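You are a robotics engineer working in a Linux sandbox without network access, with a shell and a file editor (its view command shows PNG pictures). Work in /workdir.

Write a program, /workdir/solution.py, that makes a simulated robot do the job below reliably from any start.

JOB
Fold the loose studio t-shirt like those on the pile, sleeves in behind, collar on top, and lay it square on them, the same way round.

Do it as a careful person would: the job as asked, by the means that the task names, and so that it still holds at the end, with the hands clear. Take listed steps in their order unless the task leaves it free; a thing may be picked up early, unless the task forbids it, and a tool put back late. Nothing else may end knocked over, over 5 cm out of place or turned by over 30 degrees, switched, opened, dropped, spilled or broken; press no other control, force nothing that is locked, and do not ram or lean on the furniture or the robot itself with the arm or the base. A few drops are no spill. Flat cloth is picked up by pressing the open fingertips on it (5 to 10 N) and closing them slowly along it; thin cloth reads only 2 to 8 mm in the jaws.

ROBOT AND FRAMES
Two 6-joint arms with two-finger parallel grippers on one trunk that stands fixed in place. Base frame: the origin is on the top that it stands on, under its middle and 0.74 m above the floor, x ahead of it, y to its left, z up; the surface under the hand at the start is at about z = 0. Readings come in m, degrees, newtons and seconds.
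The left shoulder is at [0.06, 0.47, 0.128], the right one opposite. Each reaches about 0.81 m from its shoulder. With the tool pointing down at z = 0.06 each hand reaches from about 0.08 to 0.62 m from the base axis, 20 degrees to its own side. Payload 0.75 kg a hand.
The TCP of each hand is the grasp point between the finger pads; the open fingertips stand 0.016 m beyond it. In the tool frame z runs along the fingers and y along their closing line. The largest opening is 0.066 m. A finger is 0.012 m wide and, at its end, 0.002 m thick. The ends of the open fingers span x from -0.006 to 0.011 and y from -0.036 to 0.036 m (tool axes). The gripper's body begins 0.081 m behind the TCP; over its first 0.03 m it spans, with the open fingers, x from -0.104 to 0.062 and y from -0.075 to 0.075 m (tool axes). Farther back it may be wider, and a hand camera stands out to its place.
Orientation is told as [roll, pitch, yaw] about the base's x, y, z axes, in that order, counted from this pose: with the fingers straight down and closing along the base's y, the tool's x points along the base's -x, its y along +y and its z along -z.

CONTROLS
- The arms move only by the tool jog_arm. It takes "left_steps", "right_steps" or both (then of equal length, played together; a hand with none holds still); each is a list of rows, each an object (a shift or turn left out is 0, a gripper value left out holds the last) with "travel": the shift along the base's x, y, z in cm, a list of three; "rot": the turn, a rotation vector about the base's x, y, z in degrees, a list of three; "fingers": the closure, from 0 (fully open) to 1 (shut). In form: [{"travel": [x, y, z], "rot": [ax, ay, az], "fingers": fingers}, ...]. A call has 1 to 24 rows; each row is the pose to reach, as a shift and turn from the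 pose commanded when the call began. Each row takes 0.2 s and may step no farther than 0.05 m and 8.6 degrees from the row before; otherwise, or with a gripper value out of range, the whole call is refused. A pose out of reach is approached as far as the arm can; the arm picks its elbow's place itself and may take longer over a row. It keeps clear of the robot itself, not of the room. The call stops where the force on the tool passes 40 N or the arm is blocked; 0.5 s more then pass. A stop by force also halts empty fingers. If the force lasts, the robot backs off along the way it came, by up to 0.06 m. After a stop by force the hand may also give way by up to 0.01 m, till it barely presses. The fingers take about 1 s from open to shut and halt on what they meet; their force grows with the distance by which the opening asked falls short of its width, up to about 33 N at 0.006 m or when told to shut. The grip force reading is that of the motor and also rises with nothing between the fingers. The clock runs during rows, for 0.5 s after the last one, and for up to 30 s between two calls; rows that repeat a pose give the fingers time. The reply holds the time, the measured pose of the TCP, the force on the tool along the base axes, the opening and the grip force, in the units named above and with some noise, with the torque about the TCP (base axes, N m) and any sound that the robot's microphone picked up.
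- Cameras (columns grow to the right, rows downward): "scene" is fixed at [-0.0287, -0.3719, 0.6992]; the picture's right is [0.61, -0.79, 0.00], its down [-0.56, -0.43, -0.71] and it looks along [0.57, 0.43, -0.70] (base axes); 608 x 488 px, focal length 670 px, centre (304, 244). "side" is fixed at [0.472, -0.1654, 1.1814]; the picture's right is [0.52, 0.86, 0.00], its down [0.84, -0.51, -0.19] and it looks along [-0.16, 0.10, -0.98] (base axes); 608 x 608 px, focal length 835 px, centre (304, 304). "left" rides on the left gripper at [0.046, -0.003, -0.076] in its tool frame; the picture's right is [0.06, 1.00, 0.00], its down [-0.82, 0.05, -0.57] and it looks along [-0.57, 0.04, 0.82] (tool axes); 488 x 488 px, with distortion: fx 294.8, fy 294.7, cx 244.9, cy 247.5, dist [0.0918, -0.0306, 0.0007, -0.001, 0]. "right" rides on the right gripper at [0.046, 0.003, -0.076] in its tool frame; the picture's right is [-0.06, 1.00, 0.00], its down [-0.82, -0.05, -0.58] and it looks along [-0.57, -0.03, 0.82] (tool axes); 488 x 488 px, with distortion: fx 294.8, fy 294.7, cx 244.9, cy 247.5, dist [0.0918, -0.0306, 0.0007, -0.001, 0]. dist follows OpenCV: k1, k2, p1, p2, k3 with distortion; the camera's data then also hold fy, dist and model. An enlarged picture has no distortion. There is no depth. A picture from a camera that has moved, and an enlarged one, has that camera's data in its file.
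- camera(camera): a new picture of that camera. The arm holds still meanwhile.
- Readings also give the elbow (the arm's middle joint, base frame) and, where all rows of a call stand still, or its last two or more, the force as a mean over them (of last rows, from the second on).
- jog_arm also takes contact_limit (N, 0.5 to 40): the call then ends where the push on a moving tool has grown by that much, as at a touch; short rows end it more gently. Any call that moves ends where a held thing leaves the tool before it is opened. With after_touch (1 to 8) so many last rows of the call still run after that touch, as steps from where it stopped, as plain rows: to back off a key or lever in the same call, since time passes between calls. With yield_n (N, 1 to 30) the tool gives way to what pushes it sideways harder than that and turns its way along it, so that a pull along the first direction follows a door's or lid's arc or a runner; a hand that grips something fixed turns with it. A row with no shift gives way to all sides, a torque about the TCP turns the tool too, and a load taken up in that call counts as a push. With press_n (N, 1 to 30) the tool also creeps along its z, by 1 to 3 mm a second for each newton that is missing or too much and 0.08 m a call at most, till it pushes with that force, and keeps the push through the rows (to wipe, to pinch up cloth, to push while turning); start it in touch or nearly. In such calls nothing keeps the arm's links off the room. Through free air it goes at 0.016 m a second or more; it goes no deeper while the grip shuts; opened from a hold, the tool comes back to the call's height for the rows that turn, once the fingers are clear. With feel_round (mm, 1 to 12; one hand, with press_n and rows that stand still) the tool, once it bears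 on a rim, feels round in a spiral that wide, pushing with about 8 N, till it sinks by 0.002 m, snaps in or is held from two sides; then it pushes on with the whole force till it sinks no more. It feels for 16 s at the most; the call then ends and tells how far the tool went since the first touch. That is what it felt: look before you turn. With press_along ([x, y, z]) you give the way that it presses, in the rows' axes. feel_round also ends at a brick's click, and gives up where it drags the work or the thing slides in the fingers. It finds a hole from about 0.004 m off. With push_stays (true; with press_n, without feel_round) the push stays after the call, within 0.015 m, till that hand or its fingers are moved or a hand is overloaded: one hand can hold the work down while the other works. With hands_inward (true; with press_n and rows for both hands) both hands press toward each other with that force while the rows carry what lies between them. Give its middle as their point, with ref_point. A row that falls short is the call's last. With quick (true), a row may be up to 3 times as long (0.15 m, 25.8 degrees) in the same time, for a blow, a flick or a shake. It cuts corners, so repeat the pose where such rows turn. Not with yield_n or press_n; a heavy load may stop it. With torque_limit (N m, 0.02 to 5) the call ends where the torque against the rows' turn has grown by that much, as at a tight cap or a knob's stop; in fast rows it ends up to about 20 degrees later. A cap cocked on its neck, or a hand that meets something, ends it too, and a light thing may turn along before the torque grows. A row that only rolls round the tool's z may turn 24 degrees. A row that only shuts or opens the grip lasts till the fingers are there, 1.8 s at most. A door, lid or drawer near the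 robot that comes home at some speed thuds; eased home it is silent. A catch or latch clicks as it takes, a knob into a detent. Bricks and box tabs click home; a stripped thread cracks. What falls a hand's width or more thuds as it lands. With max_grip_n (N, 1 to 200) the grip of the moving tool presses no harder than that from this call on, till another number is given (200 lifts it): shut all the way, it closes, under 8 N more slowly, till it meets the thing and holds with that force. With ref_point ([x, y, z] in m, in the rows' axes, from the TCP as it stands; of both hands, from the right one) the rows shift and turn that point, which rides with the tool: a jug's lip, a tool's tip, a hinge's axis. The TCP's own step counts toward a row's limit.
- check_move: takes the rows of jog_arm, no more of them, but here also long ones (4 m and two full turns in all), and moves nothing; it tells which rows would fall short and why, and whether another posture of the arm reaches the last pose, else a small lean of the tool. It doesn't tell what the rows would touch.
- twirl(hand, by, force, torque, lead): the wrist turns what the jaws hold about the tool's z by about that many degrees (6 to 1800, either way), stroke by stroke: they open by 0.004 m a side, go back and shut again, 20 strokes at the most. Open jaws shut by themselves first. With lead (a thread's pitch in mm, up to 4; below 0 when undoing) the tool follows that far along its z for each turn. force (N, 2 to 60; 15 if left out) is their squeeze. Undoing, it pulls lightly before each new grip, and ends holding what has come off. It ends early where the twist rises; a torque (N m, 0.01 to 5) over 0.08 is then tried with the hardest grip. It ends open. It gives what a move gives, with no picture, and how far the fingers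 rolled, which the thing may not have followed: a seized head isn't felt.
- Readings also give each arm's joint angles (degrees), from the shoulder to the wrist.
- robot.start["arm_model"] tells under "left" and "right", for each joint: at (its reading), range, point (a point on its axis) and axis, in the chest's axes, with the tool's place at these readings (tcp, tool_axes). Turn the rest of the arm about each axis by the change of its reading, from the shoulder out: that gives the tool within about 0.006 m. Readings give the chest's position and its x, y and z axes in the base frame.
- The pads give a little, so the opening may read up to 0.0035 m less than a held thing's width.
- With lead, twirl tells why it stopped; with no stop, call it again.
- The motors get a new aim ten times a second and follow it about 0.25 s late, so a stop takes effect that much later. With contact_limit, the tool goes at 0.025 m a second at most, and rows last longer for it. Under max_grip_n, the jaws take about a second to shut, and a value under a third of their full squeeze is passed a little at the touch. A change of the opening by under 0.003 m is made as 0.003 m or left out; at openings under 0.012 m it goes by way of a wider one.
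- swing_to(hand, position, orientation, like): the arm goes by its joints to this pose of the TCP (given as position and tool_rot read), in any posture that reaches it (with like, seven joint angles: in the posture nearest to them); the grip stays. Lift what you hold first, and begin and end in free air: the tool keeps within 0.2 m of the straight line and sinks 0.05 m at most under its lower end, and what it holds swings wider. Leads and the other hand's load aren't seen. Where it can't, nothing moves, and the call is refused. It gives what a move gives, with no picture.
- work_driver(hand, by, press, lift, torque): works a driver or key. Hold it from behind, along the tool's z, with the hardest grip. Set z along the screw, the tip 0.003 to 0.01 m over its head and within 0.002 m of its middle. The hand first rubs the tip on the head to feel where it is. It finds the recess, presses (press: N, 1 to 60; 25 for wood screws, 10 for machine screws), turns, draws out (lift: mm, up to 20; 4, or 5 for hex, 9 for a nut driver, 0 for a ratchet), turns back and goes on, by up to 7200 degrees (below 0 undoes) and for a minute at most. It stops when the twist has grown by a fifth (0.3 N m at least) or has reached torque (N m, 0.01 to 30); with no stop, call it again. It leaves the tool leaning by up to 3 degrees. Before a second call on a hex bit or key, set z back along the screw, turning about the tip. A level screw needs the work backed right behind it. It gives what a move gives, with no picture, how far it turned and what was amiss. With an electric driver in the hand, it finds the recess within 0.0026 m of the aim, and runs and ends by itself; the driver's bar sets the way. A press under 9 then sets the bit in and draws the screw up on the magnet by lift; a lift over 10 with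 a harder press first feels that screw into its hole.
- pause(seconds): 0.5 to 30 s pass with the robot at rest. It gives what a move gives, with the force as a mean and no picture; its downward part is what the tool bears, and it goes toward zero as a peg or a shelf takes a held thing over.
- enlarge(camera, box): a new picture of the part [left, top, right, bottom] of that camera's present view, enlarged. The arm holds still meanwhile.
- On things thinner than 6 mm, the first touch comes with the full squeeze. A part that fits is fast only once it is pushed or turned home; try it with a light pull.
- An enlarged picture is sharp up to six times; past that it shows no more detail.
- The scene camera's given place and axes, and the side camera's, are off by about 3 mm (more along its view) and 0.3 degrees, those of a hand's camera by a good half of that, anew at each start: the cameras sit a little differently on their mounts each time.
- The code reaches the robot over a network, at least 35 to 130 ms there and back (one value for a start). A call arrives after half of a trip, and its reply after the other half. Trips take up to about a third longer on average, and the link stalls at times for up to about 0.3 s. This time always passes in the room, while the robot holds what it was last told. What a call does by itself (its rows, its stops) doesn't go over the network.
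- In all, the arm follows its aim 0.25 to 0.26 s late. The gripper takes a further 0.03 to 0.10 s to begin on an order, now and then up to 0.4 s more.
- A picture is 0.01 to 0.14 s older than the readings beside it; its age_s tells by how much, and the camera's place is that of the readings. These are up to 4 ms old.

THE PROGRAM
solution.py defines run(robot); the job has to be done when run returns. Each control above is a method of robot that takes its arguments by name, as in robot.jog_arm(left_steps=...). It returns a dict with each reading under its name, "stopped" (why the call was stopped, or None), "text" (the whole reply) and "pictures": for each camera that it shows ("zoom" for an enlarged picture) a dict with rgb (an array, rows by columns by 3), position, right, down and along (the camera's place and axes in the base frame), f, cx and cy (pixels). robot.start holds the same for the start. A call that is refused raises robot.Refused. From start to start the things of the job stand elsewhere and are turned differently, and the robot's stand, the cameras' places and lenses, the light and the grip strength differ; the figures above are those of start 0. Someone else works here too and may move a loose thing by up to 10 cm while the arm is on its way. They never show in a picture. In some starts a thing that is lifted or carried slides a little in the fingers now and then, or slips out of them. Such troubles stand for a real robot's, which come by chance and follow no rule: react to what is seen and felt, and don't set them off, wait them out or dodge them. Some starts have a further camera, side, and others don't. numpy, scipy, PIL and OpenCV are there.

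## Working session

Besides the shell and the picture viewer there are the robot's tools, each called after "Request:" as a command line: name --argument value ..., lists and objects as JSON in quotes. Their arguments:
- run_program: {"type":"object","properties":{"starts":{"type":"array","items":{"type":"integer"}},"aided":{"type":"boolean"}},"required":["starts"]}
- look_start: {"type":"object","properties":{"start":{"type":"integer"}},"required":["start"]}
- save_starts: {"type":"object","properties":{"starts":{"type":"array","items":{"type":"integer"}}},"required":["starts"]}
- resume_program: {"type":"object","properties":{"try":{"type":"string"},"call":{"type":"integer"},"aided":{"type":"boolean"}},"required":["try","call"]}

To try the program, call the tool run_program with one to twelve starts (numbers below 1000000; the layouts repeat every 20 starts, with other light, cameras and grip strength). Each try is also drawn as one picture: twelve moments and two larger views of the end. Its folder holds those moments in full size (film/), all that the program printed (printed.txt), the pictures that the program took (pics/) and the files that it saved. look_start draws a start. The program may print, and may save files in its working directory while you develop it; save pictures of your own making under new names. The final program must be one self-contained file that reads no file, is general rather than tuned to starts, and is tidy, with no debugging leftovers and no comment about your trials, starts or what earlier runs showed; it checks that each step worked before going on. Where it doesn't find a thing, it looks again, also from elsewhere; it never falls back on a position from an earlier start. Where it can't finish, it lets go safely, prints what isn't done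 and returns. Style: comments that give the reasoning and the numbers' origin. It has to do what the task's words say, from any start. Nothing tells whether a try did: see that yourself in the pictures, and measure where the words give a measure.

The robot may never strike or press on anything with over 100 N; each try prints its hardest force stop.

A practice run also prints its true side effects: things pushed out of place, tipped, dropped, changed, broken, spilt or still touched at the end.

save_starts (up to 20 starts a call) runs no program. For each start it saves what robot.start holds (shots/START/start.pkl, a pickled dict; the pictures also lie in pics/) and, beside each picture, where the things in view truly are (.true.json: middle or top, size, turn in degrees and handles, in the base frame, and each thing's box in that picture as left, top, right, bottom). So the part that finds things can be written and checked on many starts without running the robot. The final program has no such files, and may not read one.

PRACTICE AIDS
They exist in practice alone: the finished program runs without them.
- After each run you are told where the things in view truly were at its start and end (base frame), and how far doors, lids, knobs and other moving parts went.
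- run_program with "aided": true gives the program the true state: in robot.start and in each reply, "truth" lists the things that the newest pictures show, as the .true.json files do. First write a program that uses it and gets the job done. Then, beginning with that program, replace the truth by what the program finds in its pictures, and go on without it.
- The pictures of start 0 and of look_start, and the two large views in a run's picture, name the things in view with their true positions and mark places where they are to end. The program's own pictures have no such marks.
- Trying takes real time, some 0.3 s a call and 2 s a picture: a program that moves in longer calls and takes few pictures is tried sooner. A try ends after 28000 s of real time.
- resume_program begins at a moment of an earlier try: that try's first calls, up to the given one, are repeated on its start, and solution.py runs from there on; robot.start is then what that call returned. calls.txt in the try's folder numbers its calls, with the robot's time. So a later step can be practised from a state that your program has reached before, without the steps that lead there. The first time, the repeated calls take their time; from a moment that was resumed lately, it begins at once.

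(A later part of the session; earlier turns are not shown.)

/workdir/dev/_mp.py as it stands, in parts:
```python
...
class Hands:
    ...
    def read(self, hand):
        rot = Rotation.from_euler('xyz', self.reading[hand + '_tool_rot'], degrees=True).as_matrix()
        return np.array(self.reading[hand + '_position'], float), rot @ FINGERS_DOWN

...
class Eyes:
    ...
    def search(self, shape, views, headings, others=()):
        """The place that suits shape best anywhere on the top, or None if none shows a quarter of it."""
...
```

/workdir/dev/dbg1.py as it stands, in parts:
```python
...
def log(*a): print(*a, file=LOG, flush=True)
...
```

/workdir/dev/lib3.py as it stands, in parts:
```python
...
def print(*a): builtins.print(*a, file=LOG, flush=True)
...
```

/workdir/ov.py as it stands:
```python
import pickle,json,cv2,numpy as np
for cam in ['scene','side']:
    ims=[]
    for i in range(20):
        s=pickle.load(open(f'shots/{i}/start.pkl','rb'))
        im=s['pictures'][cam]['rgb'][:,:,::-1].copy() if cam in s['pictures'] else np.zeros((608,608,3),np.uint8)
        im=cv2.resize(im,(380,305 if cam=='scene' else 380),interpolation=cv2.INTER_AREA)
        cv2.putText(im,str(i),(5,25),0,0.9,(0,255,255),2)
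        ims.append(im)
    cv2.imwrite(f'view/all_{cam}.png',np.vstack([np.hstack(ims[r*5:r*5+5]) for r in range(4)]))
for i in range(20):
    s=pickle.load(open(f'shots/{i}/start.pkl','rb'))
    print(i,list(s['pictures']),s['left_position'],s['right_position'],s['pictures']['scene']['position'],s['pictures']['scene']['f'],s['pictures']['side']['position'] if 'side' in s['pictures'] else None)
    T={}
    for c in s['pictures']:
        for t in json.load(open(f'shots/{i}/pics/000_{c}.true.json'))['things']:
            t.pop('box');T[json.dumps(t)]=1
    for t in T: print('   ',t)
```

Request:
run_program --starts '[402,405,408,409,410,411,413,414,416,418,419,406]' --aided true

```text
start 402: the program ran to its end; ended at 144 s after 80 calls; force stops 0; side effects: none; picture: runs/027_start402/film.png
truly, at the start (base frame, m): blue studio t-shirt middle [0.302, -0.11, 0.002], its own corners (two of the hem, then the upper outer ends) [[0.106, 0.053, 0.002], [0.088, -0.248, 0.002], [0.388, -0.346, 0.003], [0.417, 0.113, 0.003]], the middle of its top edge [0.482, -0.121, 0.002], 100% lying open; folded blue t-shirt middle [0.308, 0.332, 0.03], turned -111.0 degrees; folded blue t-shirt middle [0.307, 0.323, 0.01], turned -113.0 degrees
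truly, at the end (base frame, m): blue studio t-shirt middle [0.287, 0.329, 0.053], its own corners (two of the hem, then the upper outer ends) [[0.37, 0.361, 0.043], [0.327, 0.25, 0.049], [0.324, 0.304, 0.046], [0.333, 0.285, 0.045]], the middle of its top edge [0.392, 0.291, 0.042], 31% lying open; folded blue t-shirt middle [0.308, 0.332, 0.03], turned -111.0 degrees; folded blue t-shirt middle [0.307, 0.323, 0.01], turned -113.0 degrees
pat 1
pinch 0.0039 0.0036
S 381 158
pinch 0.0064 0.0084
P 187 178
NOTE 97.8 stopped in row 8 (left hand): the held thing left the tool; the commanded pose i []
pinch 0.0087
seen [-103   89   94  -97]
seen [-103   88   96  -95]
seen [-107   87   86  -95]

start 405: the program ran to its end; ended at 121 s after 77 calls; force stops 0; side effects: none; picture: runs/027_start405/film.png
truly, at the start (base frame, m): blue studio t-shirt middle [0.42, -0.084, 0.002], its own corners (two of the hem, then the upper outer ends) [[0.2, 0.045, 0.002], [0.232, -0.255, 0.002], [0.544, -0.302, 0.003], [0.496, 0.156, 0.003]], the middle of its top edge [0.599, -0.065, 0.002], 100% lying open; folded blue t-shirt middle [0.248, 0.261, 0.03], turned -86.0 degrees; folded blue t-shirt middle [0.255, 0.255, 0.01], turned -89.0 degrees
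truly, at the end (base frame, m): blue studio t-shirt middle [0.236, 0.254, 0.057], its own corners (two of the hem, then the upper outer ends) [[0.29, 0.31, 0.048], [0.291, 0.233, 0.043], [0.281, 0.298, 0.051], [0.278, 0.2, 0.068]], the middle of its top edge [0.337, 0.263, 0.042], 25% lying open; folded blue t-shirt middle [0.248, 0.261, 0.03], turned -86.0 degrees; folded blue t-shirt middle [0.255, 0.255, 0.01], turned -89.0 degrees
pat 0
pinch 0.005 0.004
S 384 151
pinch 0.0065 0.0065
P 183 158
pinch 0.0109
seen [-83  79  81 -82]
seen [-84  77  79 -81]
seen [-83  81  81 -81]

start 408: the program ran to its end; ended at 145 s after 80 calls; force stops 0; side effects: none; picture: runs/027_start408/film.png
truly, at the start (base frame, m): blue studio t-shirt middle [0.369, -0.095, 0.002], its own corners (two of the hem, then the upper outer ends) [[0.148, 0.03, 0.002], [0.183, -0.269, 0.002], [0.496, -0.312, 0.003], [0.442, 0.145, 0.003]], the middle of its top edge [0.548, -0.074, 0.002], 100% lying open; folded blue t-shirt middle [0.274, 0.321, 0.03], turned -95.0 degrees; folded blue t-shirt middle [0.279, 0.314, 0.01], turned -97.0 degrees
truly, at the end (base frame, m): blue studio t-shirt middle [0.26, 0.315, 0.052], its own corners (two of the hem, then the upper outer ends) [[0.344, 0.361, 0.042], [0.333, 0.267, 0.047], [0.313, 0.35, 0.05], [0.307, 0.259, 0.055]], the middle of its top edge [0.365, 0.299, 0.042], 28% lying open; folded blue t-shirt middle [0.275, 0.321, 0.03], turned -95.0 degrees; folded blue t-shirt middle [0.279, 0.314, 0.01], turned -97.0 degrees
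pat 1
pinch 0.0032 0.0036
S 380 152
pinch 0.0086 0.0065
P 192 169
pinch 0.0101
seen [-92  71  84 -91]
seen [-93  69  85 -89]
seen [-92  67  85 -92]

start 409: the program ran to its end; ended at 121 s after 77 calls; force stops 0; side effects: none; picture: runs/027_start409/film.png
truly, at the start (base frame, m): blue studio t-shirt middle [0.426, -0.149, 0.002], its own corners (two of the hem, then the upper outer ends) [[0.196, -0.039, 0.002], [0.252, -0.335, 0.002], [0.568, -0.357, 0.003], [0.482, 0.096, 0.003]], the middle of its top edge [0.603, -0.116, 0.002], 100% lying open; folded blue t-shirt middle [0.37, 0.262, 0.03], turned -85.0 degrees; folded blue t-shirt middle [0.377, 0.257, 0.01], turned -87.0 degrees
truly, at the end (base frame, m): blue studio t-shirt middle [0.362, 0.248, 0.052], its own corners (two of the hem, then the upper outer ends) [[0.409, 0.371, 0.04], [0.446, 0.225, 0.045], [0.41, 0.28, 0.046], [0.401, 0.197, 0.059]], the middle of its top edge [0.468, 0.251, 0.042], 31% lying open; folded blue t-shirt middle [0.37, 0.262, 0.03], turned -85.0 degrees; folded blue t-shirt middle [0.377, 0.257, 0.01], turned -87.0 degrees
pat 0
pinch 0.0038 0.0041
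S 383 147
pinch 0.0064 0.0087
P 188 180
pinch 0.0087
seen [-101  101   96 -107]
seen [-101  100   98 -105]
seen [-103  100  101 -106]

start 410: the program ran to its end; ended at 131 s after 80 calls; force stops 0; side effects: none; picture: runs/027_start410/film.png
truly, at the start (base frame, m): blue studio t-shirt middle [0.42, -0.146, 0.002], its own corners (two of the hem, then the upper outer ends) [[0.193, -0.032, 0.002], [0.242, -0.328, 0.002], [0.557, -0.357, 0.003], [0.481, 0.097, 0.003]], the middle of its top edge [0.597, -0.116, 0.002], 100% lying open; folded blue t-shirt middle [0.24, 0.257, 0.03], turned -55.0 degrees; folded blue t-shirt middle [0.247, 0.251, 0.01], turned -58.0 degrees
truly, at the end (base frame, m): blue studio t-shirt middle [0.233, 0.251, 0.052], its own corners (two of the hem, then the upper outer ends) [[0.275, 0.368, 0.048], [0.324, 0.272, 0.046], [0.258, 0.306, 0.046], [0.29, 0.236, 0.064]], the middle of its top edge [0.3, 0.326, 0.045], 29% lying open; folded blue t-shirt middle [0.24, 0.257, 0.03], turned -55.0 degrees; folded blue t-shirt middle [0.247, 0.251, 0.01], turned -58.0 degrees
pat 1
pinch 0.0044 0.0036
S 385 150
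pinch 0.0072 0.0068
P 192 170
pinch 0.0095
seen [-92  88  83 -90]
seen [-92  87  83 -89]
seen [-90  87  88 -86]

start 411: the program ran to its end; ended at 127 s after 77 calls; force stops 0; side effects: none; picture: runs/027_start411/film.png
truly, at the start (base frame, m): blue studio t-shirt middle [0.427, -0.15, 0.002], its own corners (two of the hem, then the upper outer ends) [[0.212, -0.014, 0.002], [0.233, -0.314, 0.003], [0.544, -0.372, 0.003], [0.512, 0.087, 0.003]], the middle of its top edge [0.607, -0.137, 0.002], 100% lying open; folded blue t-shirt middle [0.325, 0.23, 0.03], turned -65.0 degrees; folded blue t-shirt middle [0.332, 0.229, 0.01], turned -67.0 degrees
truly, at the end (base frame, m): blue studio t-shirt middle [0.324, 0.226, 0.052], its own corners (two of the hem, then the upper outer ends) [[0.388, 0.313, 0.045], [0.416, 0.223, 0.047], [0.333, 0.288, 0.053], [0.392, 0.228, 0.057]], the middle of its top edge [0.412, 0.264, 0.043], 28% lying open; folded blue t-shirt middle [0.325, 0.23, 0.03], turned -65.0 degrees; folded blue t-shirt middle [0.332, 0.229, 0.01], turned -67.0 degrees
pat 0
pinch 0.0046 0.0032
S 389 150
pinch 0.0057 0.0059
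P 192 171
pinch 0.0086
seen [-99  96  88 -84]
seen [-98  94  87 -86]
seen [-100   97   88  -85]

start 413: the program ran to its end; ended at 152 s after 92 calls; force stops 0; side effects: none; picture: runs/027_start413/film.png
truly, at the start (base frame, m): blue studio t-shirt middle [0.398, -0.153, 0.002], its own corners (two of the hem, then the upper outer ends) [[0.187, -0.01, 0.002], [0.199, -0.311, 0.002], [0.507, -0.379, 0.003], [0.49, 0.081, 0.003]], the middle of its top edge [0.578, -0.146, 0.002], 100% lying open; folded blue t-shirt middle [0.223, 0.242, 0.03], turned -113.0 degrees; folded blue t-shirt middle [0.222, 0.233, 0.01], turned -116.0 degrees
truly, at the end (base frame, m): blue studio t-shirt middle [0.216, 0.246, 0.053], its own corners (two of the hem, then the upper outer ends) [[0.306, 0.26, 0.042], [0.284, 0.205, 0.051], [0.274, 0.239, 0.046], [0.239, 0.198, 0.054]], the middle of its top edge [0.314, 0.224, 0.049], 28% lying open; folded blue t-shirt middle [0.223, 0.242, 0.03], turned -113.0 degrees; folded blue t-shirt middle [0.222, 0.233, 0.01], turned -116.0 degrees
pat 1
pinch 0.0035 0.0035
S 380 150
pinch 0.0056 0.0056
P 191 178
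pinch 0.0088
seen [ -87   87   85 -112]
pinch 0.0091
seen [-88  86  79 -95]
seen [-88  88  81 -96]

start 414: the program ran to its end; ended at 116 s after 77 calls; force stops 0; side effects: none; picture: runs/027_start414/film.png
truly, at the start (base frame, m): blue studio t-shirt middle [0.392, -0.082, 0.002], its own corners (two of the hem, then the upper outer ends) [[0.174, 0.05, 0.002], [0.201, -0.25, 0.002], [0.513, -0.302, 0.003], [0.471, 0.157, 0.003]], the middle of its top edge [0.571, -0.065, 0.002], 100% lying open; folded blue t-shirt middle [0.196, 0.229, 0.03], turned -86.0 degrees; folded blue t-shirt middle [0.203, 0.223, 0.01], turned -89.0 degrees
truly, at the end (base frame, m): blue studio t-shirt middle [0.191, 0.234, 0.053], its own corners (two of the hem, then the upper outer ends) [[0.27, 0.291, 0.043], [0.283, 0.19, 0.049], [0.234, 0.254, 0.045], [0.232, 0.186, 0.059]], the middle of its top edge [0.285, 0.265, 0.05], 28% lying open; folded blue t-shirt middle [0.196, 0.229, 0.03], turned -86.0 degrees; folded blue t-shirt middle [0.203, 0.223, 0.01], turned -89.0 degrees
pat 0
pinch 0.0042 0.0036
S 386 153
pinch 0.007 0.0081
P 187 178
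pinch 0.0101
seen [-90  91  96 -85]
seen [-90  90  97 -84]
seen [-90  92  99 -84]

start 416: the program ran to its end; ended at 128 s after 80 calls; force stops 0; side effects: none; picture: runs/027_start416/film.png
truly, at the start (base frame, m): blue studio t-shirt middle [0.35, -0.132, 0.002], its own corners (two of the hem, then the upper outer ends) [[0.133, 0.002, 0.002], [0.158, -0.298, 0.002], [0.469, -0.353, 0.003], [0.432, 0.106, 0.003]], the middle of its top edge [0.529, -0.117, 0.002], 100% lying open; folded blue t-shirt middle [0.325, 0.286, 0.03], turned -68.0 degrees; folded blue t-shirt middle [0.332, 0.287, 0.01], turned -70.0 degrees
truly, at the end (base frame, m): blue studio t-shirt middle [0.32, 0.282, 0.052], its own corners (two of the hem, then the upper outer ends) [[0.382, 0.357, 0.042], [0.404, 0.281, 0.048], [0.348, 0.335, 0.05], [0.389, 0.287, 0.052]], the middle of its top edge [0.415, 0.327, 0.042], 29% lying open; folded blue t-shirt middle [0.325, 0.286, 0.03], turned -68.0 degrees; folded blue t-shirt middle [0.332, 0.287, 0.01], turned -70.0 degrees
pat 1
pinch 0.0032 0.0045
S 382 151
pinch 0.0073 0.0077
P 185 172
pinch 0.009
seen [-86  92  86 -86]
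seen [-86  91  85 -85]
seen [-85  93  93 -84]

start 418: the program ran to its end; ended at 109 s after 75 calls; force stops 0; side effects: none; picture: runs/027_start418/film.png
truly, at the start (base frame, m): blue studio t-shirt middle [0.457, -0.147, 0.002], its own corners (two of the hem, then the upper outer ends) [[0.243, -0.009, 0.002], [0.262, -0.31, 0.002], [0.572, -0.37, 0.003], [0.543, 0.089, 0.003]], the middle of its top edge [0.637, -0.135, 0.002], 100% lying open; folded blue t-shirt middle [0.277, 0.237, 0.03], turned -95.0 degrees; folded blue t-shirt middle [0.282, 0.23, 0.01], turned -97.0 degrees
truly, at the end (base frame, m): blue studio t-shirt middle [0.272, 0.234, 0.052], its own corners (two of the hem, then the upper outer ends) [[0.345, 0.26, 0.051], [0.348, 0.171, 0.045], [0.32, 0.277, 0.052], [0.336, 0.194, 0.054]], the middle of its top edge [0.372, 0.225, 0.044], 29% lying open; folded blue t-shirt middle [0.277, 0.237, 0.03], turned -95.0 degrees; folded blue t-shirt middle [0.282, 0.23, 0.01], turned -97.0 degrees
pat 0
pinch 0.004 0.004
S 382 143
pinch 0.0071 0.0062
P 189 174
pinch 0.0102
seen [ -88   93   84 -101]
seen [-88  92  86 -99]
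seen [ -88   94   86 -100]

start 419: the program ran to its end; ended at 133 s after 78 calls; force stops 0; side effects: none; picture: runs/027_start419/film.png
truly, at the start (base frame, m): blue studio t-shirt middle [0.433, -0.141, 0.002], its own corners (two of the hem, then the upper outer ends) [[0.216, -0.007, 0.002], [0.241, -0.307, 0.002], [0.552, -0.362, 0.003], [0.515, 0.097, 0.003]], the middle of its top edge [0.612, -0.126, 0.002], 100% lying open; folded blue t-shirt middle [0.299, 0.262, 0.03], turned -84.0 degrees; folded blue t-shirt middle [0.306, 0.259, 0.01], turned -87.0 degrees
truly, at the end (base frame, m): blue studio t-shirt middle [0.287, 0.255, 0.054], its own corners (two of the hem, then the upper outer ends) [[0.342, 0.336, 0.042], [0.34, 0.176, 0.047], [0.344, 0.278, 0.042], [0.343, 0.217, 0.055]], the middle of its top edge [0.392, 0.273, 0.042], 29% lying open; folded blue t-shirt middle [0.303, 0.261, 0.03], turned -83.0 degrees; folded blue t-shirt middle [0.31, 0.258, 0.01], turned -86.0 degrees
pat 1
pinch 0.0038 0.0048
S 380 150
pinch 0.0077 0.0058
P 184 169
pinch 0.0096
seen [-85  94  84 -91]
seen [-86  91  84 -91]
seen [-82  97  86 -93]

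start 406: the program ran to its end; ended at 134 s after 77 calls; force stops 0; side effects: none; picture: runs/027_start406/film.png
truly, at the start (base frame, m): blue studio t-shirt middle [0.32, -0.099, 0.002], its own corners (two of the hem, then the upper outer ends) [[0.107, 0.04, 0.002], [0.124, -0.261, 0.003], [0.434, -0.323, 0.003], [0.407, 0.137, 0.003]], the middle of its top edge [0.5, -0.088, 0.002], 100% lying open; folded blue t-shirt middle [0.148, 0.265, 0.03], turned -81.0 degrees; folded blue t-shirt middle [0.155, 0.263, 0.01], turned -84.0 degrees
truly, at the end (base frame, m): blue studio t-shirt middle [0.159, 0.267, 0.053], its own corners (two of the hem, then the upper outer ends) [[0.24, 0.339, 0.041], [0.236, 0.223, 0.048], [0.205, 0.267, 0.045], [0.209, 0.23, 0.054]], the middle of its top edge [0.249, 0.305, 0.036], 29% lying open; folded blue t-shirt middle [0.148, 0.265, 0.03], turned -81.0 degrees; folded blue t-shirt middle [0.155, 0.263, 0.01], turned -84.0 degrees
pat 0
pinch 0.0041 0.0036
S 384 159
pinch 0.0061 0.0067
P 184 173
NOTE 94.5 stopped in row 8 (left hand): the held thing left the tool; the commanded pose i []
pinch 0.0077
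seen [-95  91  86 -93]
seen [-95  89  84 -93]
seen [-94  78  91 -87]
```

```bash
cd /workdir/dev; python3 ov.py 027 402,405,408,409,410,411,413,414,416,418,419,406 0.15 right:packet0:0.34,-0.05,0.02 left:-1:P 2>/dev/null; python3 st.py 027 2>/dev/null; for f in /workdir/runs/027_*/log.txt; do echo $f $(head -1 $f) $(grep "in true pile frame" $f | sed 's/.*top \([0-9]*\).*/\1/') $(grep "in true pile frame" $f | tail -1 | sed 's/.*box//'); done | cut -c22-; python3 - <<'E'
import cv2,numpy as np,glob
ims=[]
for s in (402,405,408,409,410,411,413,414,416,418,419,406):
    a=cv2.imread(f'/workdir/runs/027_start{s}/low.png'); a=cv2.resize(a,(460,280),interpolation=cv2.INTER_AREA); a=np.clip(a*(215/np.percentile(a,90)),0,255).astype(np.uint8); cv2.putText(a,str(s),(4,16),0,0.6,(0,0,255),2); ims.append(a)
cv2.imwrite('/workdir/view/low.png',np.vstack([np.hstack(ims[i:i+4]) for i in (0,4,8)]))
E
```

```text
402 pat 1          S 76/-81 74/-89 74/-77 nk  -3 top 32 | P L187 86/-83 89/-89 94/-90 nk 98   2 hem 74 53 top 45 | F -123..87 -111..92
405 pat 0          S 75/-81 69/-82 70/-72 nk   2 top 25 | P L183 76/-76 79/-79 74/-90 nk 85  -5 hem 42 33 top 53 | F -111..87 -82..84
406 pat 0          S 77/-83 76/-89 74/-79 nk   1 top 27 | P L184 81/-81 88/-85 93/-79 nk 92  13 hem 54 48 top 45 | F -118..108 -94..94
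408 pat 1          S 78/-77 78/-79 76/-74 nk  -7 top 22 | P L192 79/-81 81/-84 87/-87 nk 99  -4 hem 74 70 top 43 | F -139..78 -94..81
409 pat 0          S 74/-75 73/-78 71/-73 nk -11 top 24 | P L188 75/-88 96/-91 86/-95 nk 99 -15 hem 57 75 top 43 | F -106..101 -110..106
410 pat 1          S 81/-77 72/-81 72/-78 nk  -2 top 28 | P L192 82/-80 85/-84 90/-82 nk 93   9 hem 100 76 top 50 | F -114..93 -85..96
411 pat 0          S 75/-78 71/-81 72/-73 nk  -7 top 29 | P L192 82/-82 86/-83 93/-85 nk 86  -6 hem 82 76 top 38 | F -97..104 -89..97
413 pat 1          S 76/-72 78/-78 79/-76 nk   6 top 22 | P L191 82/-86 85/-88 93/-99 nk 94   7 hem 78 66 top 42 | F -111..94 -101..84
414 pat 0          S 76/-81 73/-82 72/-73 nk   4 top 24 | P L187 85/-85 87/-88 95/-91 nk 89  21 hem 98 79 top 46 | F -115..102 -85..103
416 pat 1          S 81/-76 76/-77 77/-72 nk   1 top 25 | P L185 81/-79 86/-84 93/-88 nk 94   0 hem 76 65 top 42 | F -98..102 -84..98
418 pat 0          S 68/-77 69/-78 66/-75 nk -14 top 24 | P L189 80/-81 82/-90 90/-91 nk 94  -8 hem 60 68 top 43 | F -103..100 -97..95
419 pat 1          S 79/-72 79/-78 81/-72 nk  -2 top 25 | P L184 80/-81 89/-83 84/-86 nk 94   1 hem 52 31 top 48 | F -112..96 -88..96
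rt402/log.txt pat 1 95 95 77 [-101 71][-106 -84][ 74 -92][66 84] own [47 49][ 47 -70][ 25 -20][ 40 -35] neck [93 -8]
rt405/log.txt pat 0 93 93 89 [81 73][-94 63][-91 -80][ 73 -90] own [45 46][ 41 -31][36 35][ 26 -63] neck [89 -4]
rt406/log.txt pat 0 97 97 78 [114 73][-73 76][-77 -80][109 -72] own [102 59][ 80 -55][57 -7][ 55 -44] neck [106 24]
rt408/log.txt pat 1 90 90 78 [-98 75][-110 -79][ 82 -91][82 71] own [65 46][ 62 -49][35 32][ 37 -59] neck [ 92 -14]
rt409/log.txt pat 0 81 81 79 [58 98][-91 60][-93 -84][ 82 -106] own [ 48 105][ 72 -43][41 14][ 25 -67] neck [ 97 -19]
rt410/log.txt pat 1 83 83 79 [88 82][-96 66][-95 -83][ 64 -92] own [92 71][ 77 -36][43 30][ 29 -46] neck [89 22]
rt411/log.txt pat 0 92 92 74 [80 87][-75 74][-91 -81][ 63 -101] own [92 49][ 80 -45][32 49][ 60 -30] neck [93 -6]
rt413/log.txt pat 1 90 89 79 [-96 75][-87 -79][ 83 -94][76 79] own [69 49][ 71 -10][48 17][ 32 -34] neck [91 19]
rt414/log.txt pat 0 92 92 73 [ 72 102][-89 77][-80 -76][ 83 -84] own [78 57][ 84 -45][40 22][ 33 -45] neck [91 30]
rt416/log.txt pat 1 87 87 71 [76 99][-89 68][-91 -83][ 93 -83] own [79 44][ 71 -34][40 37][ 60 -23] neck [99 4]
rt418/log.txt pat 0 88 88 74 [81 89][-96 70][-88 -77][ 91 -90] own [66 29][ 76 -60][39 44][ 63 -38] neck [96 -4]
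rt419/log.txt pat 1 91 91 80 [73 87][-100 67][-101 -72][ 83 -74] own [48 70][ 26 -89][43 12][ 34 -49] neck [90 1]
```

View /workdir/view/m.png

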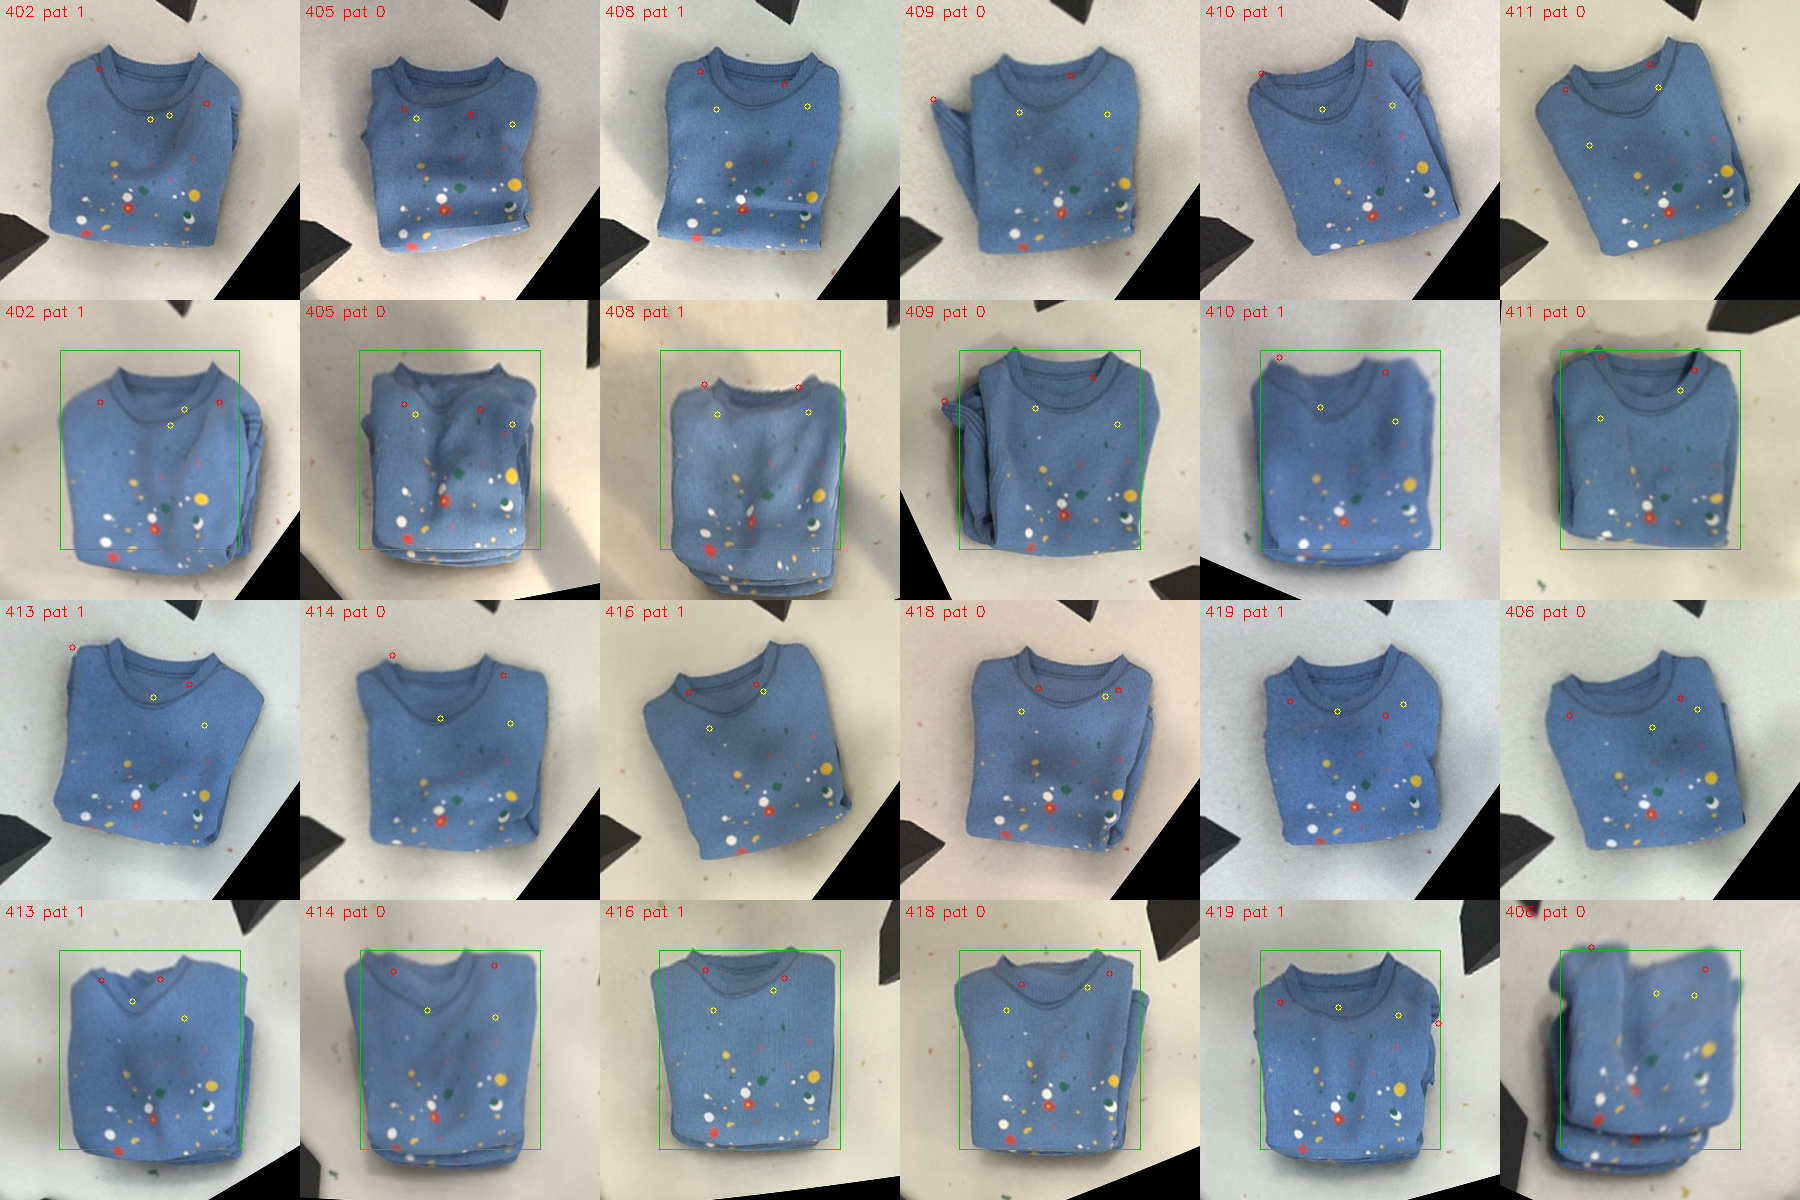

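View /workdir/view/low.png

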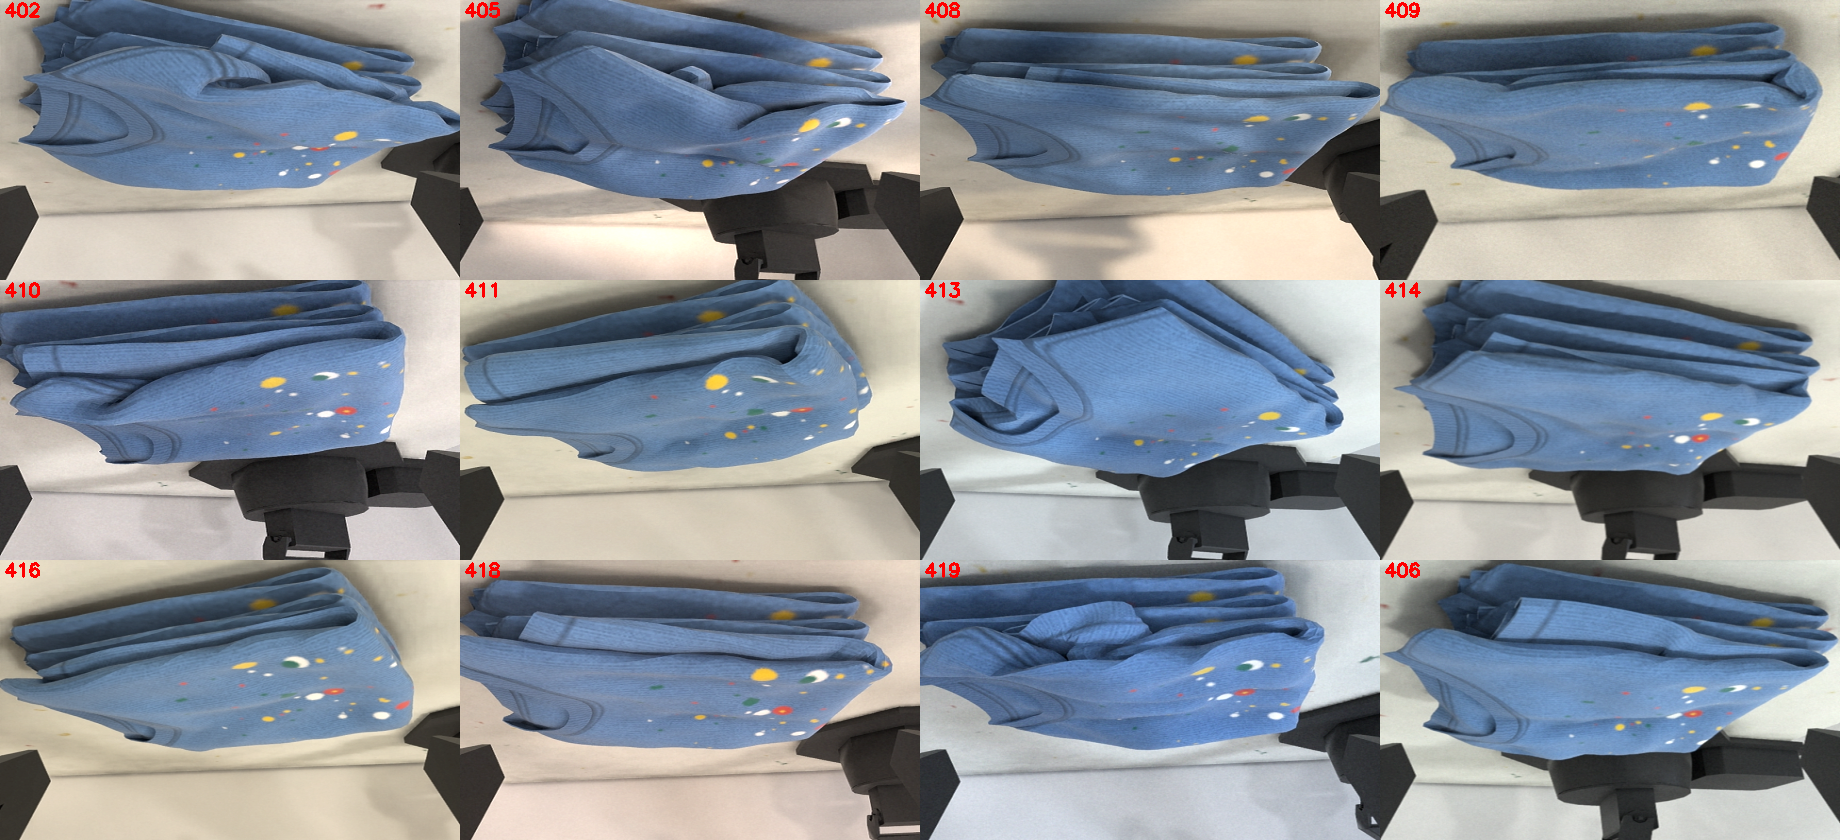

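```bash
cd /workdir/dev; cat hc.py; cat > hf.py <<'E'
import re,sys,glob,numpy as np
for run in sys.argv[1:]:
  for f in sorted(glob.glob(f'/workdir/runs/{run}_start*/log.txt')):
    L=open(f).read().split('\n'); st=f.split('start')[1].split('/')[0]
    try:
        iS=[i for i,l in enumerate(L) if l.startswith('S ')][0]; iP=[i for i,l in enumerate(L) if l.startswith('P ')][0]
    except IndexError: continue
    g=[l for l in L[:iS] if l.startswith('grip')][-2:]
    sl=' '.join('%3s/%3s'%tuple(l.split(']')[1].split()) for l in g)
    own=lambda l:np.array(re.findall(r'-?\d+',l.split('own')[1]),int)
    s,p=own(L[iS+1]),own(L[iP+1]); top=re.search(r'top (\d+)',L[iP+1])[1]
    hi=[l for l in L[iS:iP] if re.search(r'left \[ *\d+ +-?\d+ +2[0-4]\d\] .*right \[ *\d+ +-?\d+ +2[0-4]\d\]',l) and 'w=0.00' in l]
    e=[x.split()[-1] for x in re.findall(r'err=\[([^\]]*)\]',hi[0])] if hi else ''
    pin=[l for l in L[iS:iP] if l.startswith('pinch')][-1]
    print(run,st,'slant',sl,'|',L[iS],'hem',s[:4],'|',pin[6:],'dz',*e,'|',L[iP],'hem',p[:4],'top',top)
E
python3 hf.py 024 025 026 027
```

```text
import re,glob,sys,numpy as np
for pre in sys.argv[1:]:
  rows=[]
  for f in sorted(glob.glob(f'/workdir/runs/{pre}_start*')):
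    L=open(f+'/log.txt').read(); M=re.findall(r'\((\d+) (-?\d+)\) (-?[\d.]+) L (\d+) W (\d+) top (\d+) box (.*) own (.*) neck \[ *(-?\d+) +(-?\d+)\]',L)
    s=[x for x in M if int(x[3])>300 and int(x[4])<300]; p=[x for x in M if int(x[3])<300]
    if not p or len(s)>1: continue
    s,p=s[0],p[0]; o=lambda m:np.array(re.findall(r'-?\d+',m[7]),int).reshape(4,2)
    a,b=o(s),o(p); r=np.r_[a[0,1],a[1,1],a[3,1],a[2,1],int(s[9]),b[0,1],b[1,1],b[3,1],b[2,1],int(p[9]),b[0,0],b[1,0],int(p[8])]; rows.append(r)
    print(f[-3:],open(f+'/printed.txt').readline().strip().ljust(12),'hd %4.1f'%float(s[2]),'S hem %4d %4d slv %4d %4d nk %3d | P hem %4d %4d slv %4d %4d nk %3d | u hem %3d %3d nk %3d'%tuple(r))
  print('mean',np.mean(rows,0).round(),'\nsd  ',np.std(rows,0).round())
024 301 slant   0/  0  25/ 32 | S 384 153 hem [-201   37 -197  -15] | 0.0065 0.0071 dz 5 3 | P 187 171 hem [ 91  78  89 -22] top 43
024 302 slant   0/-12   0/  8 | S 375 149 hem [-185   19 -179   -4] | 0.0078 0.0074 dz 2 1 | P 196 176 hem [ 68  56  43 -38] top 50
024 303 slant   0/  0  30/ 32 | S 380 151 hem [-193   14 -189  -15] | 0.0082 0.0082 dz 2 0 | P 196 181 hem [ 78  76  72 -46] top 40
024 304 slant   0/  0   0/ 20 | S 382 148 hem [-188    9 -185  -13] | 0.0073 0.0071 dz 3 2 | P 185 178 hem [ 81  65  76 -40] top 46
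024 306 slant   0/-12   0/ 16 | S 383 155 hem [-186   22 -183  -19] | 0.0083 0.0075 dz 3 4 | P 189 183 hem [ 81  38  67 -41] top 39
024 307 slant -40/ 24   0/ 16 | S 378 149 hem [-184   90 -190  -21] | 0.0062 0.0069 dz 8 1 | P 184 176 hem [ 81 105  84 -21] top 37
024 310 slant -15/ 20   0/ 28 | S 385 158 hem [-194   29 -193  -26] | 0.0076 0.0081 dz 4 1 | P 190 176 hem [ 84  71  90 -67] top 40
024 312 slant -40/ 20   0/  4 | S 377 153 hem [-148  113 -180  -14] | 0.0074 0.0075 dz 1 0 | P 193 173 hem [ 72  85  64 -35] top 42
024 313 slant   0/  8   0/ 20 | S 386 159 hem [-200   62 -196  -17] | 0.0076 0.0086 dz 4 -1 | P 186 177 hem [ 78 106  89 -32] top 38
024 315 slant   0/ -4   0/ 24 | S 385 155 hem [-193   10 -197  -23] | 0.008 0.0065 dz 0 0 | P 189 180 hem [ 83  51  82 -45] top 42
024 316 slant   0/  0   0/ 16 | S 384 155 hem [-191   31 -186  -25] | 0.0086 0.0076 dz 3 0 | P 181 179 hem [ 91  57  77 -42] top 47
025 320 slant -50/ 28   0/ 24 | S 384 145 hem [-196   36 -188   -5] | 0.0065 0.008 dz 1 2 | P 188 167 hem [77 72 80 -6] top 40
025 321 slant   0/  0  25/ 32 | S 381 147 hem [-195   17 -188   -4] | 0.007 0.0084 dz 2 4 | P 195 175 hem [ 85  39  64 -45] top 37
025 323 slant   0/  0  25/ 32 | S 385 131 hem [-198    4 -183   18] | 0.0078 0.0074 dz 2 1 | P 196 155 hem [ 81  39  75 -25] top 44
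025 327 slant -35/ 28   0/ 16 | S 383 148 hem [-203   32 -181   -4] | 0.0062 0.0052 dz 1 3 | P 191 180 hem [ 72 100  67 -14] top 41
025 330 slant -15/ 20   0/ 28 | S 390 136 hem [-197   12 -191   -6] | 0.0062 0.0072 dz 5 1 | P 188 158 hem [ 98  56  92 -32] top 41
025 331 slant   0/ 24   0/ 28 | S 385 145 hem [-193    9 -188   -7] | 0.007 0.0063 dz 2 2 | P 188 164 hem [ 78  63  71 -33] top 43
025 332 slant -35/ 24   0/  4 | S 378 152 hem [-175   75 -184  -16] | 0.0061 0.0076 dz 2 2 | P 188 181 hem [ 92  65  67 -49] top 43
025 333 slant   0/ 16   0/ 20 | S 385 149 hem [-190   19 -193   -9] | 0.0064 0.0086 dz 3 1 | P 190 163 hem [ 92  67  82 -27] top 40
025 338 slant   0/ 16  15/ 32 | S 376 140 hem [-181   30 -177    5] | 0.0063 0.0059 dz 1 1 | P 192 168 hem [ 75  41  45 -45] top 41
025 340 slant -50/ 28   0/ 24 | S 378 139 hem [-190   37 -186    7] | 0.0086 0.008 dz 0 3 | P 202 166 hem [ 74  42  60 -32] top 37
025 347 slant -35/ 28   0/ 16 | S 384 147 hem [-208   35 -187   -1] | 0.008 0.0059 dz 3 1 | P 194 172 hem [ 73 101  65 -10] top 38
025 352 slant -35/ 24   0/  4 | S 378 154 hem [-194   41 -185  -18] | 0.0068 0.0068 dz 1 1 | P 190 175 hem [ 73  97  81 -43] top 41
026 360 slant   0/  0  15/ 32 | S 389 149 hem [-202   25 -192   -6] | 0.0071 0.008 dz 0 0 | P 195 162 hem [ 82  45  86 -31] top 37
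026 361 slant   0/  0  25/ 32 | S 380 148 hem [-188   33 -188   -8] | 0.007 0.0088 dz 2 3 | P 196 168 hem [ 61  27  47 -50] top 44
026 363 slant   0/  0  30/ 32 | S 382 141 hem [-194   11 -188   -1] | 0.0064 0.0069 dz 1 0 | P 193 160 hem [ 77  46  64 -26] top 38
026 364 slant   0/  0   0/ 20 | S 389 149 hem [-198    9 -196  -13] | 0.0067 0.0067 dz 2 1 | P 191 160 hem [ 88  43  81 -13] top 37
026 366 slant   0/-12   0/ 16 | S 380 146 hem [-188   11 -179    4] | 0.0071 0.0056 dz 2 2 | P 202 173 hem [ 65  49  59 -44] top 42
026 367 slant   0/  0   0/ 24 | S 386 144 hem [-193    7 -192   -7] | 0.0074 0.007 dz 0 2 | P 186 168 hem [ 64  53  63 -17] top 44
026 372 slant   0/  0   0/ 16 | S 386 147 hem [-191    7 -187  -14] | 0.0059 0.0062 dz 0 1 | P 189 163 hem [ 90  50  71 -24] top 41
026 375 slant   0/ -4   0/ 24 | S 382 149 hem [-186   18 -190  -11] | 0.0073 0.0086 dz 0 0 | P 195 166 hem [ 73  34  63 -35] top 38
026 377 slant   0/  0  30/ 32 | S 380 149 hem [-200   23 -194  -10] | 0.0065 0.0082 dz 2 3 | P 192 165 hem [ 64  43  60 -19] top 45
026 380 slant   0/  0  10/ 32 | S 386 132 hem [-192   11 -183   15] | 0.0087 0.008 dz 1 1 | P 192 154 hem [ 65  30  70 -23] top 41
026 387 slant   0/  0   0/ 28 | S 384 146 hem [-192   13 -189  -11] | 0.0086 0.0083 dz 7 2 | P 191 166 hem [ 62  44  63 -23] top 38
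026 392 slant   0/  0   0/ 20 | S 384 148 hem [-190   13 -186  -11] | 0.0065 0.0086 dz 1 1 | P 184 163 hem [ 77  62  70 -22] top 41
027 402 slant   0/-12   0/  8 | S 381 158 hem [-188   16 -186  -21] | 0.0064 0.0084 dz 0 0 | P 187 178 hem [ 74  50  53 -61] top 45
027 405 slant   0/  0  30/ 32 | S 384 151 hem [-192   18 -194  -13] | 0.0065 0.0065 dz 5 -3 | P 183 158 hem [ 42  39  33 -27] top 53
027 406 slant   0/-12   0/ 16 | S 384 159 hem [-193   12 -189  -28] | 0.0061 0.0067 dz 0 2 | P 184 173 hem [ 54  68  48 -44] top 45
027 408 slant   0/  0   0/ 28 | S 380 152 hem [-186   13 -188  -11] | 0.0086 0.0065 dz 1 2 | P 192 169 hem [ 74  54  70 -30] top 43
027 409 slant -20/ 24   0/ 28 | S 383 147 hem [-193   27 -188   -9] | 0.0064 0.0087 dz 2 0 | P 188 180 hem [ 57 106  75 -31] top 43
027 410 slant -15/ 20   0/ 28 | S 385 150 hem [-163   94 -183  -11] | 0.0072 0.0068 dz 7 3 | P 192 170 hem [100  67  76 -39] top 50
027 411 slant   0/ 20   0/ 28 | S 389 150 hem [-191   19 -194  -10] | 0.0057 0.0059 dz 2 1 | P 192 171 hem [ 82  56  76 -32] top 38
027 413 slant   0/  8   0/ 24 | S 380 150 hem [-198   31 -180    0] | 0.0056 0.0056 dz 2 1 | P 191 178 hem [ 78  95  66 -27] top 42
027 414 slant   0/  0  10/ 32 | S 386 153 hem [-200   22 -193  -22] | 0.007 0.0081 dz 0 4 | P 187 178 hem [ 98  62  79 -49] top 46
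027 416 slant   0/  0   0/ 16 | S 382 151 hem [-191   19 -189  -10] | 0.0073 0.0077 dz 3 1 | P 185 172 hem [ 76  41  65 -26] top 42
027 418 slant   0/ 20  20/ 32 | S 382 143 hem [-190   12 -191   -7] | 0.0071 0.0062 dz 2 0 | P 189 174 hem [ 60  24  68 -55] top 43
027 419 slant   0/ 16   0/ 32 | S 380 150 hem [-189   19 -182   -7] | 0.0077 0.0058 dz 2 1 | P 184 169 hem [ 52  58  31 -35] top 48
```

```bash
cd /workdir/dev; grep -n -A42 "def fold_in_half" j1_025.py | cut -c1-170; grep -n "X = dict" -A3 j1_025.py; grep -B1 -A12 "^S " /workdir/runs/025_start321/log.txt | cut -c1-190;  grep -A13 "^S " /workdir/runs/027_start405/log.txt | cut -c1-190
```

```text
159:    def fold_in_half(self):
160-        hands = self.hands
161-        place, heading = STRIP_PLACE, 0
162-        for attempt in range(ATTEMPTS):
163-            strip, outline = self.find_fold(STRIP, place, heading, 0.48)
164-            place, heading = strip.centre, strip.heading
165-            ahead = strip.length / 2 - 0.014 - X['neck'] + (0, -0.008, 0.008)[attempt]
166-            inset = (0.021, 0.026, 0.016)[attempt]
167-            grips = {h: (strip.at(ahead + SIDE[h] * X['skew'], edge_at(strip, outline, ahead, SIDE[h]) - SIDE[h] * inset, 0.006),
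168-                         tool(heading - 90 * SIDE[h], X['lean'])) for h in HANDS}
169-            hands.move({h: (strip.at(ahead, SIDE[h] * 0.19, 0.16), grips[h][1]) for h in HANDS}, step=0.045)
170-            taken = self.take(strip, grips, X['gap2'], (0.0052, 0.0044, 0.003)[attempt])
171-            if taken:
172-                break
173-        else:
174-            raise Trouble('the shirt could not be picked up for the last fold')
175-        middle = (taken['left'] + taken['right']) / 2 * [1, 1, 0]
176-        reach = np.linalg.norm(taken['left'] - taken['right']) / 2
177-        final = np.clip(self.pile.heading, -10, 20)
178-
179-        def held(ahead, z, roll=0, share=1.0, out=0.003):
180-            along, across = axes(heading + share * (final - heading))
181-            centre = middle + share * (PACKET_PLACE - middle) + ahead * along + z * UP
182-            spin = turn(-roll * across) @ turn(share * (final - heading) * UP)
183-            return {h: (centre + SIDE[h] * (reach + out) * across, spin @ grips[h][1]) for h in HANDS}
184-        drag, roll, zend = X['drag'], X['roll'], X['zend']
185-        hands.move(held(0.07, 0.14, share=0.5), held(0.17 + drag, X['ztop']))
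186-        hands.move(held(0.08 + drag, min(0.19, X['ztop'] - 0.015)), held(0.005 + drag, 0.14, roll / 2), held(-0.04 + drag, 0.085, roll),
187-                   held(-0.06, zend, roll), step=0.049, free=False)
188-        hands.release(0.03)
189-        end = -0.06 - X['sweep']
190-        hands.move(held(end, zend + 0.005, roll), free=False)
191-        hands.move(held(end, zend + 0.045, roll, out=0.017), held(end, zend + 0.11, roll, out=0.1), step=0.04)
192-        return final
193-
194-    def lay_on_pile(self, heading):
195-        hands = self.hands
196-        place = PACKET_PLACE
197-        for attempt in range(ATTEMPTS):
198-            packet, outline = self.find_fold(PACKET, place, heading, 0.4)
199-            place, heading = packet.centre, packet.heading
200-            self.find_pile(packet)
201-            pile = self.pile
20:X = dict(lean=33, roll=12, drag=0.03, zend=0.042, sweep=0.05, gap2=0.06, pin=0.002, aim=0.004, inset=0.029, tilt=5, gather=0.022, share=1, top=0.066, taut=0, tz=0.14, neck=0.177, narrow=0.0)
21-
22-
23-def edge_at(piece, outline, ahead, side):
t=46.5 left [320 240 220] err=[-5 -1 -5] w=0.0659 q=[42. -2. 92.  1. 89. -4.] right [ 250 -197  349] err=[ -2  -3 -12] w=0.0658 q=[ 55.  -8.  75.   0. 106.   2.]
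S 381 147
    (330 -70) -3.0 L 381 W 147 top 25 box [-191   73][-192  -73][181 -76][179  71] own [-195   17][-188   -4][106  60][106 -59] neck [182   6]
t=49.2 left [340 120 160] err=[2 2 3] w=0.0659 q=[ 39.   5. 100.  32.  59. -68.] right [ 320 -259  160] err=[-3  2  3] w=0.0658 q=[ 21. -12. 119.  32.  68. -76.]
t=50.9 left [335 -17  81] err=[1 2 1] w=0.0599 q=[ 53.  27.  83.  30.  48. -58.] right [ 325 -126   81] err=[ 1 -2 -5] w=0.0598 q=[ 40.   7. 116.  38.  43. -72.]
agree 0.95 [('scene', 0.97), ('side', 0.94)]
t=52.1 left [335 -17  46] err=[ 1 -2  2] w=0.0599 q=[ 53.  30.  86.  33.  43. -61.] right [ 325 -126   46] err=[2 2 2] w=0.0598 q=[ 41.  10. 118.  43.  38. -77.]
t=53.1 left [335 -17  18] err=[-2 -1 -1] w=0.0599 q=[ 53.  32.  88.  36.  39. -66.] right [ 325 -126   18] err=[0 0 0] w=0.0598 q=[ 41.  14. 120.  49.  34. -84.]
pinch 0.007 0.0084
   tips [ 1 -3  6] [0 2 4]
t=65.0 left [336 -20  46] err=[ -2   3 -11] w=0.0068 q=[ 53.  32.  85.  32.  44. -60.] right [ 325 -124   46] err=[-1 -1 -2] w=0.008 q=[ 41.  11. 117.  42.  39. -75.]
t=67.9 left [542 -30 200] err=[-1 -2  2] w=0.0067 q=[ 36.  46.  38.  44.  56. -85.] right [ 522 -139  200] err=[1 1 4] w=0.0079 q=[ 26.  29.  57.  28.  78. -56.]
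t=70.3 left [286  15  42] err=[ 2  1 -1] w=0.0067 q=[ 58.  20. 104.  32.  29. -72.] right [266 -94  42] err=[ 4  0 -2] w=0.0079 q=[ 60.   5. 128.  11.  13. -33.]
t=72.6 left [236  24  47] err=[ 3  1 -2] w=0.0298 q=[ 63.  14. 112.  30.  25. -66.] right [217 -85  47] err=[ 4  0 -2] w=0.0299 q=[ 69.   3. 129. -12.  16.  -2.]
S 384 151
    (333 -65) -0.6 L 384 W 151 top 25 box [179  66][-189   65][-196  -82][181 -74] own [-192   18][-194  -13][99 69][108 -58] neck [179   2]
t=50.6 left [335 125 160] err=[3 0 0] w=0.0654 q=[ 39.   4. 103.  32.  57. -61.] right [ 331 -255  160] err=[ 1  2 -2] w=0.066 q=[ 20. -10. 119.  36.  64. -90.]
t=52.2 left [334 -20  81] err=[-5  0  3] w=0.0595 q=[ 54.  26.  85.  28.  47. -48.] right [ 333 -125   81] err=[ 2 -1 -1] w=0.0601 q=[ 39.   8. 113.  39.  44. -82.]
agree 0.90 [('scene', 0.91), ('side', 0.9)]
t=53.4 left [334 -20  46] err=[ 1 -3  0] w=0.0595 q=[ 53.  30.  86.  32.  41. -53.] right [ 333 -125   46] err=[0 4 0] w=0.0601 q=[ 40.  11. 116.  45.  38. -88.]
t=54.1 left [334 -20  18] err=[0 1 1] w=0.0595 q=[ 53.  32.  89.  35.  38. -58.] right [ 333 -125   18] err=[ 0 -1  0] w=0.0601 q=[ 39.  15. 118.  50.  35. -96.]
pinch 0.0065 0.0065
   tips [1 0 7] [2 0 3]
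t=62.4 left [335 -20  46] err=[-1  2 -5] w=0.0062 q=[ 53.  31.  86.  30.  44. -52.] right [ 335 -125   46] err=[ 1 -2  1] w=0.0059 q=[ 39.  12. 115.  42.  40. -86.]
t=65.2 left [532  16 215] err=[-2  0  5] w=0.0062 q=[ 35.  40.  41.  31.  66. -55.] right [538 -95 215] err=[-2  0 -3] w=0.0059 q=[ 28.  36.  45.  34.  77. -76.]
t=67.4 left [272   2  42] err=[ 1 -2 -3] w=0.0062 q=[ 64.  19. 107.  13.  20. -33.] right [ 278 -109   42] err=[2 3 2] w=0.0059 q=[ 52.   5. 126.  41.  22. -86.]
t=73.9 left [222   0  47] err=[ 1 -3 -2] w=0.0301 q=[ 71.  16. 110.   0.  21. -15.] right [ 228 -112   47] err=[0 1 4] w=0.0298 q=[ 60.  -1. 132.  33.  19. -71.]
t=74.8 left [221  13  87] err=[ 1 -1  0] w=0.0301 q=[ 70.  10. 110.   1.  27. -16.] right [ 229 -125   87] err=[-1  0  3] w=0.0298 q=[ 58.  -8. 131.  25.  27. -63.]
```

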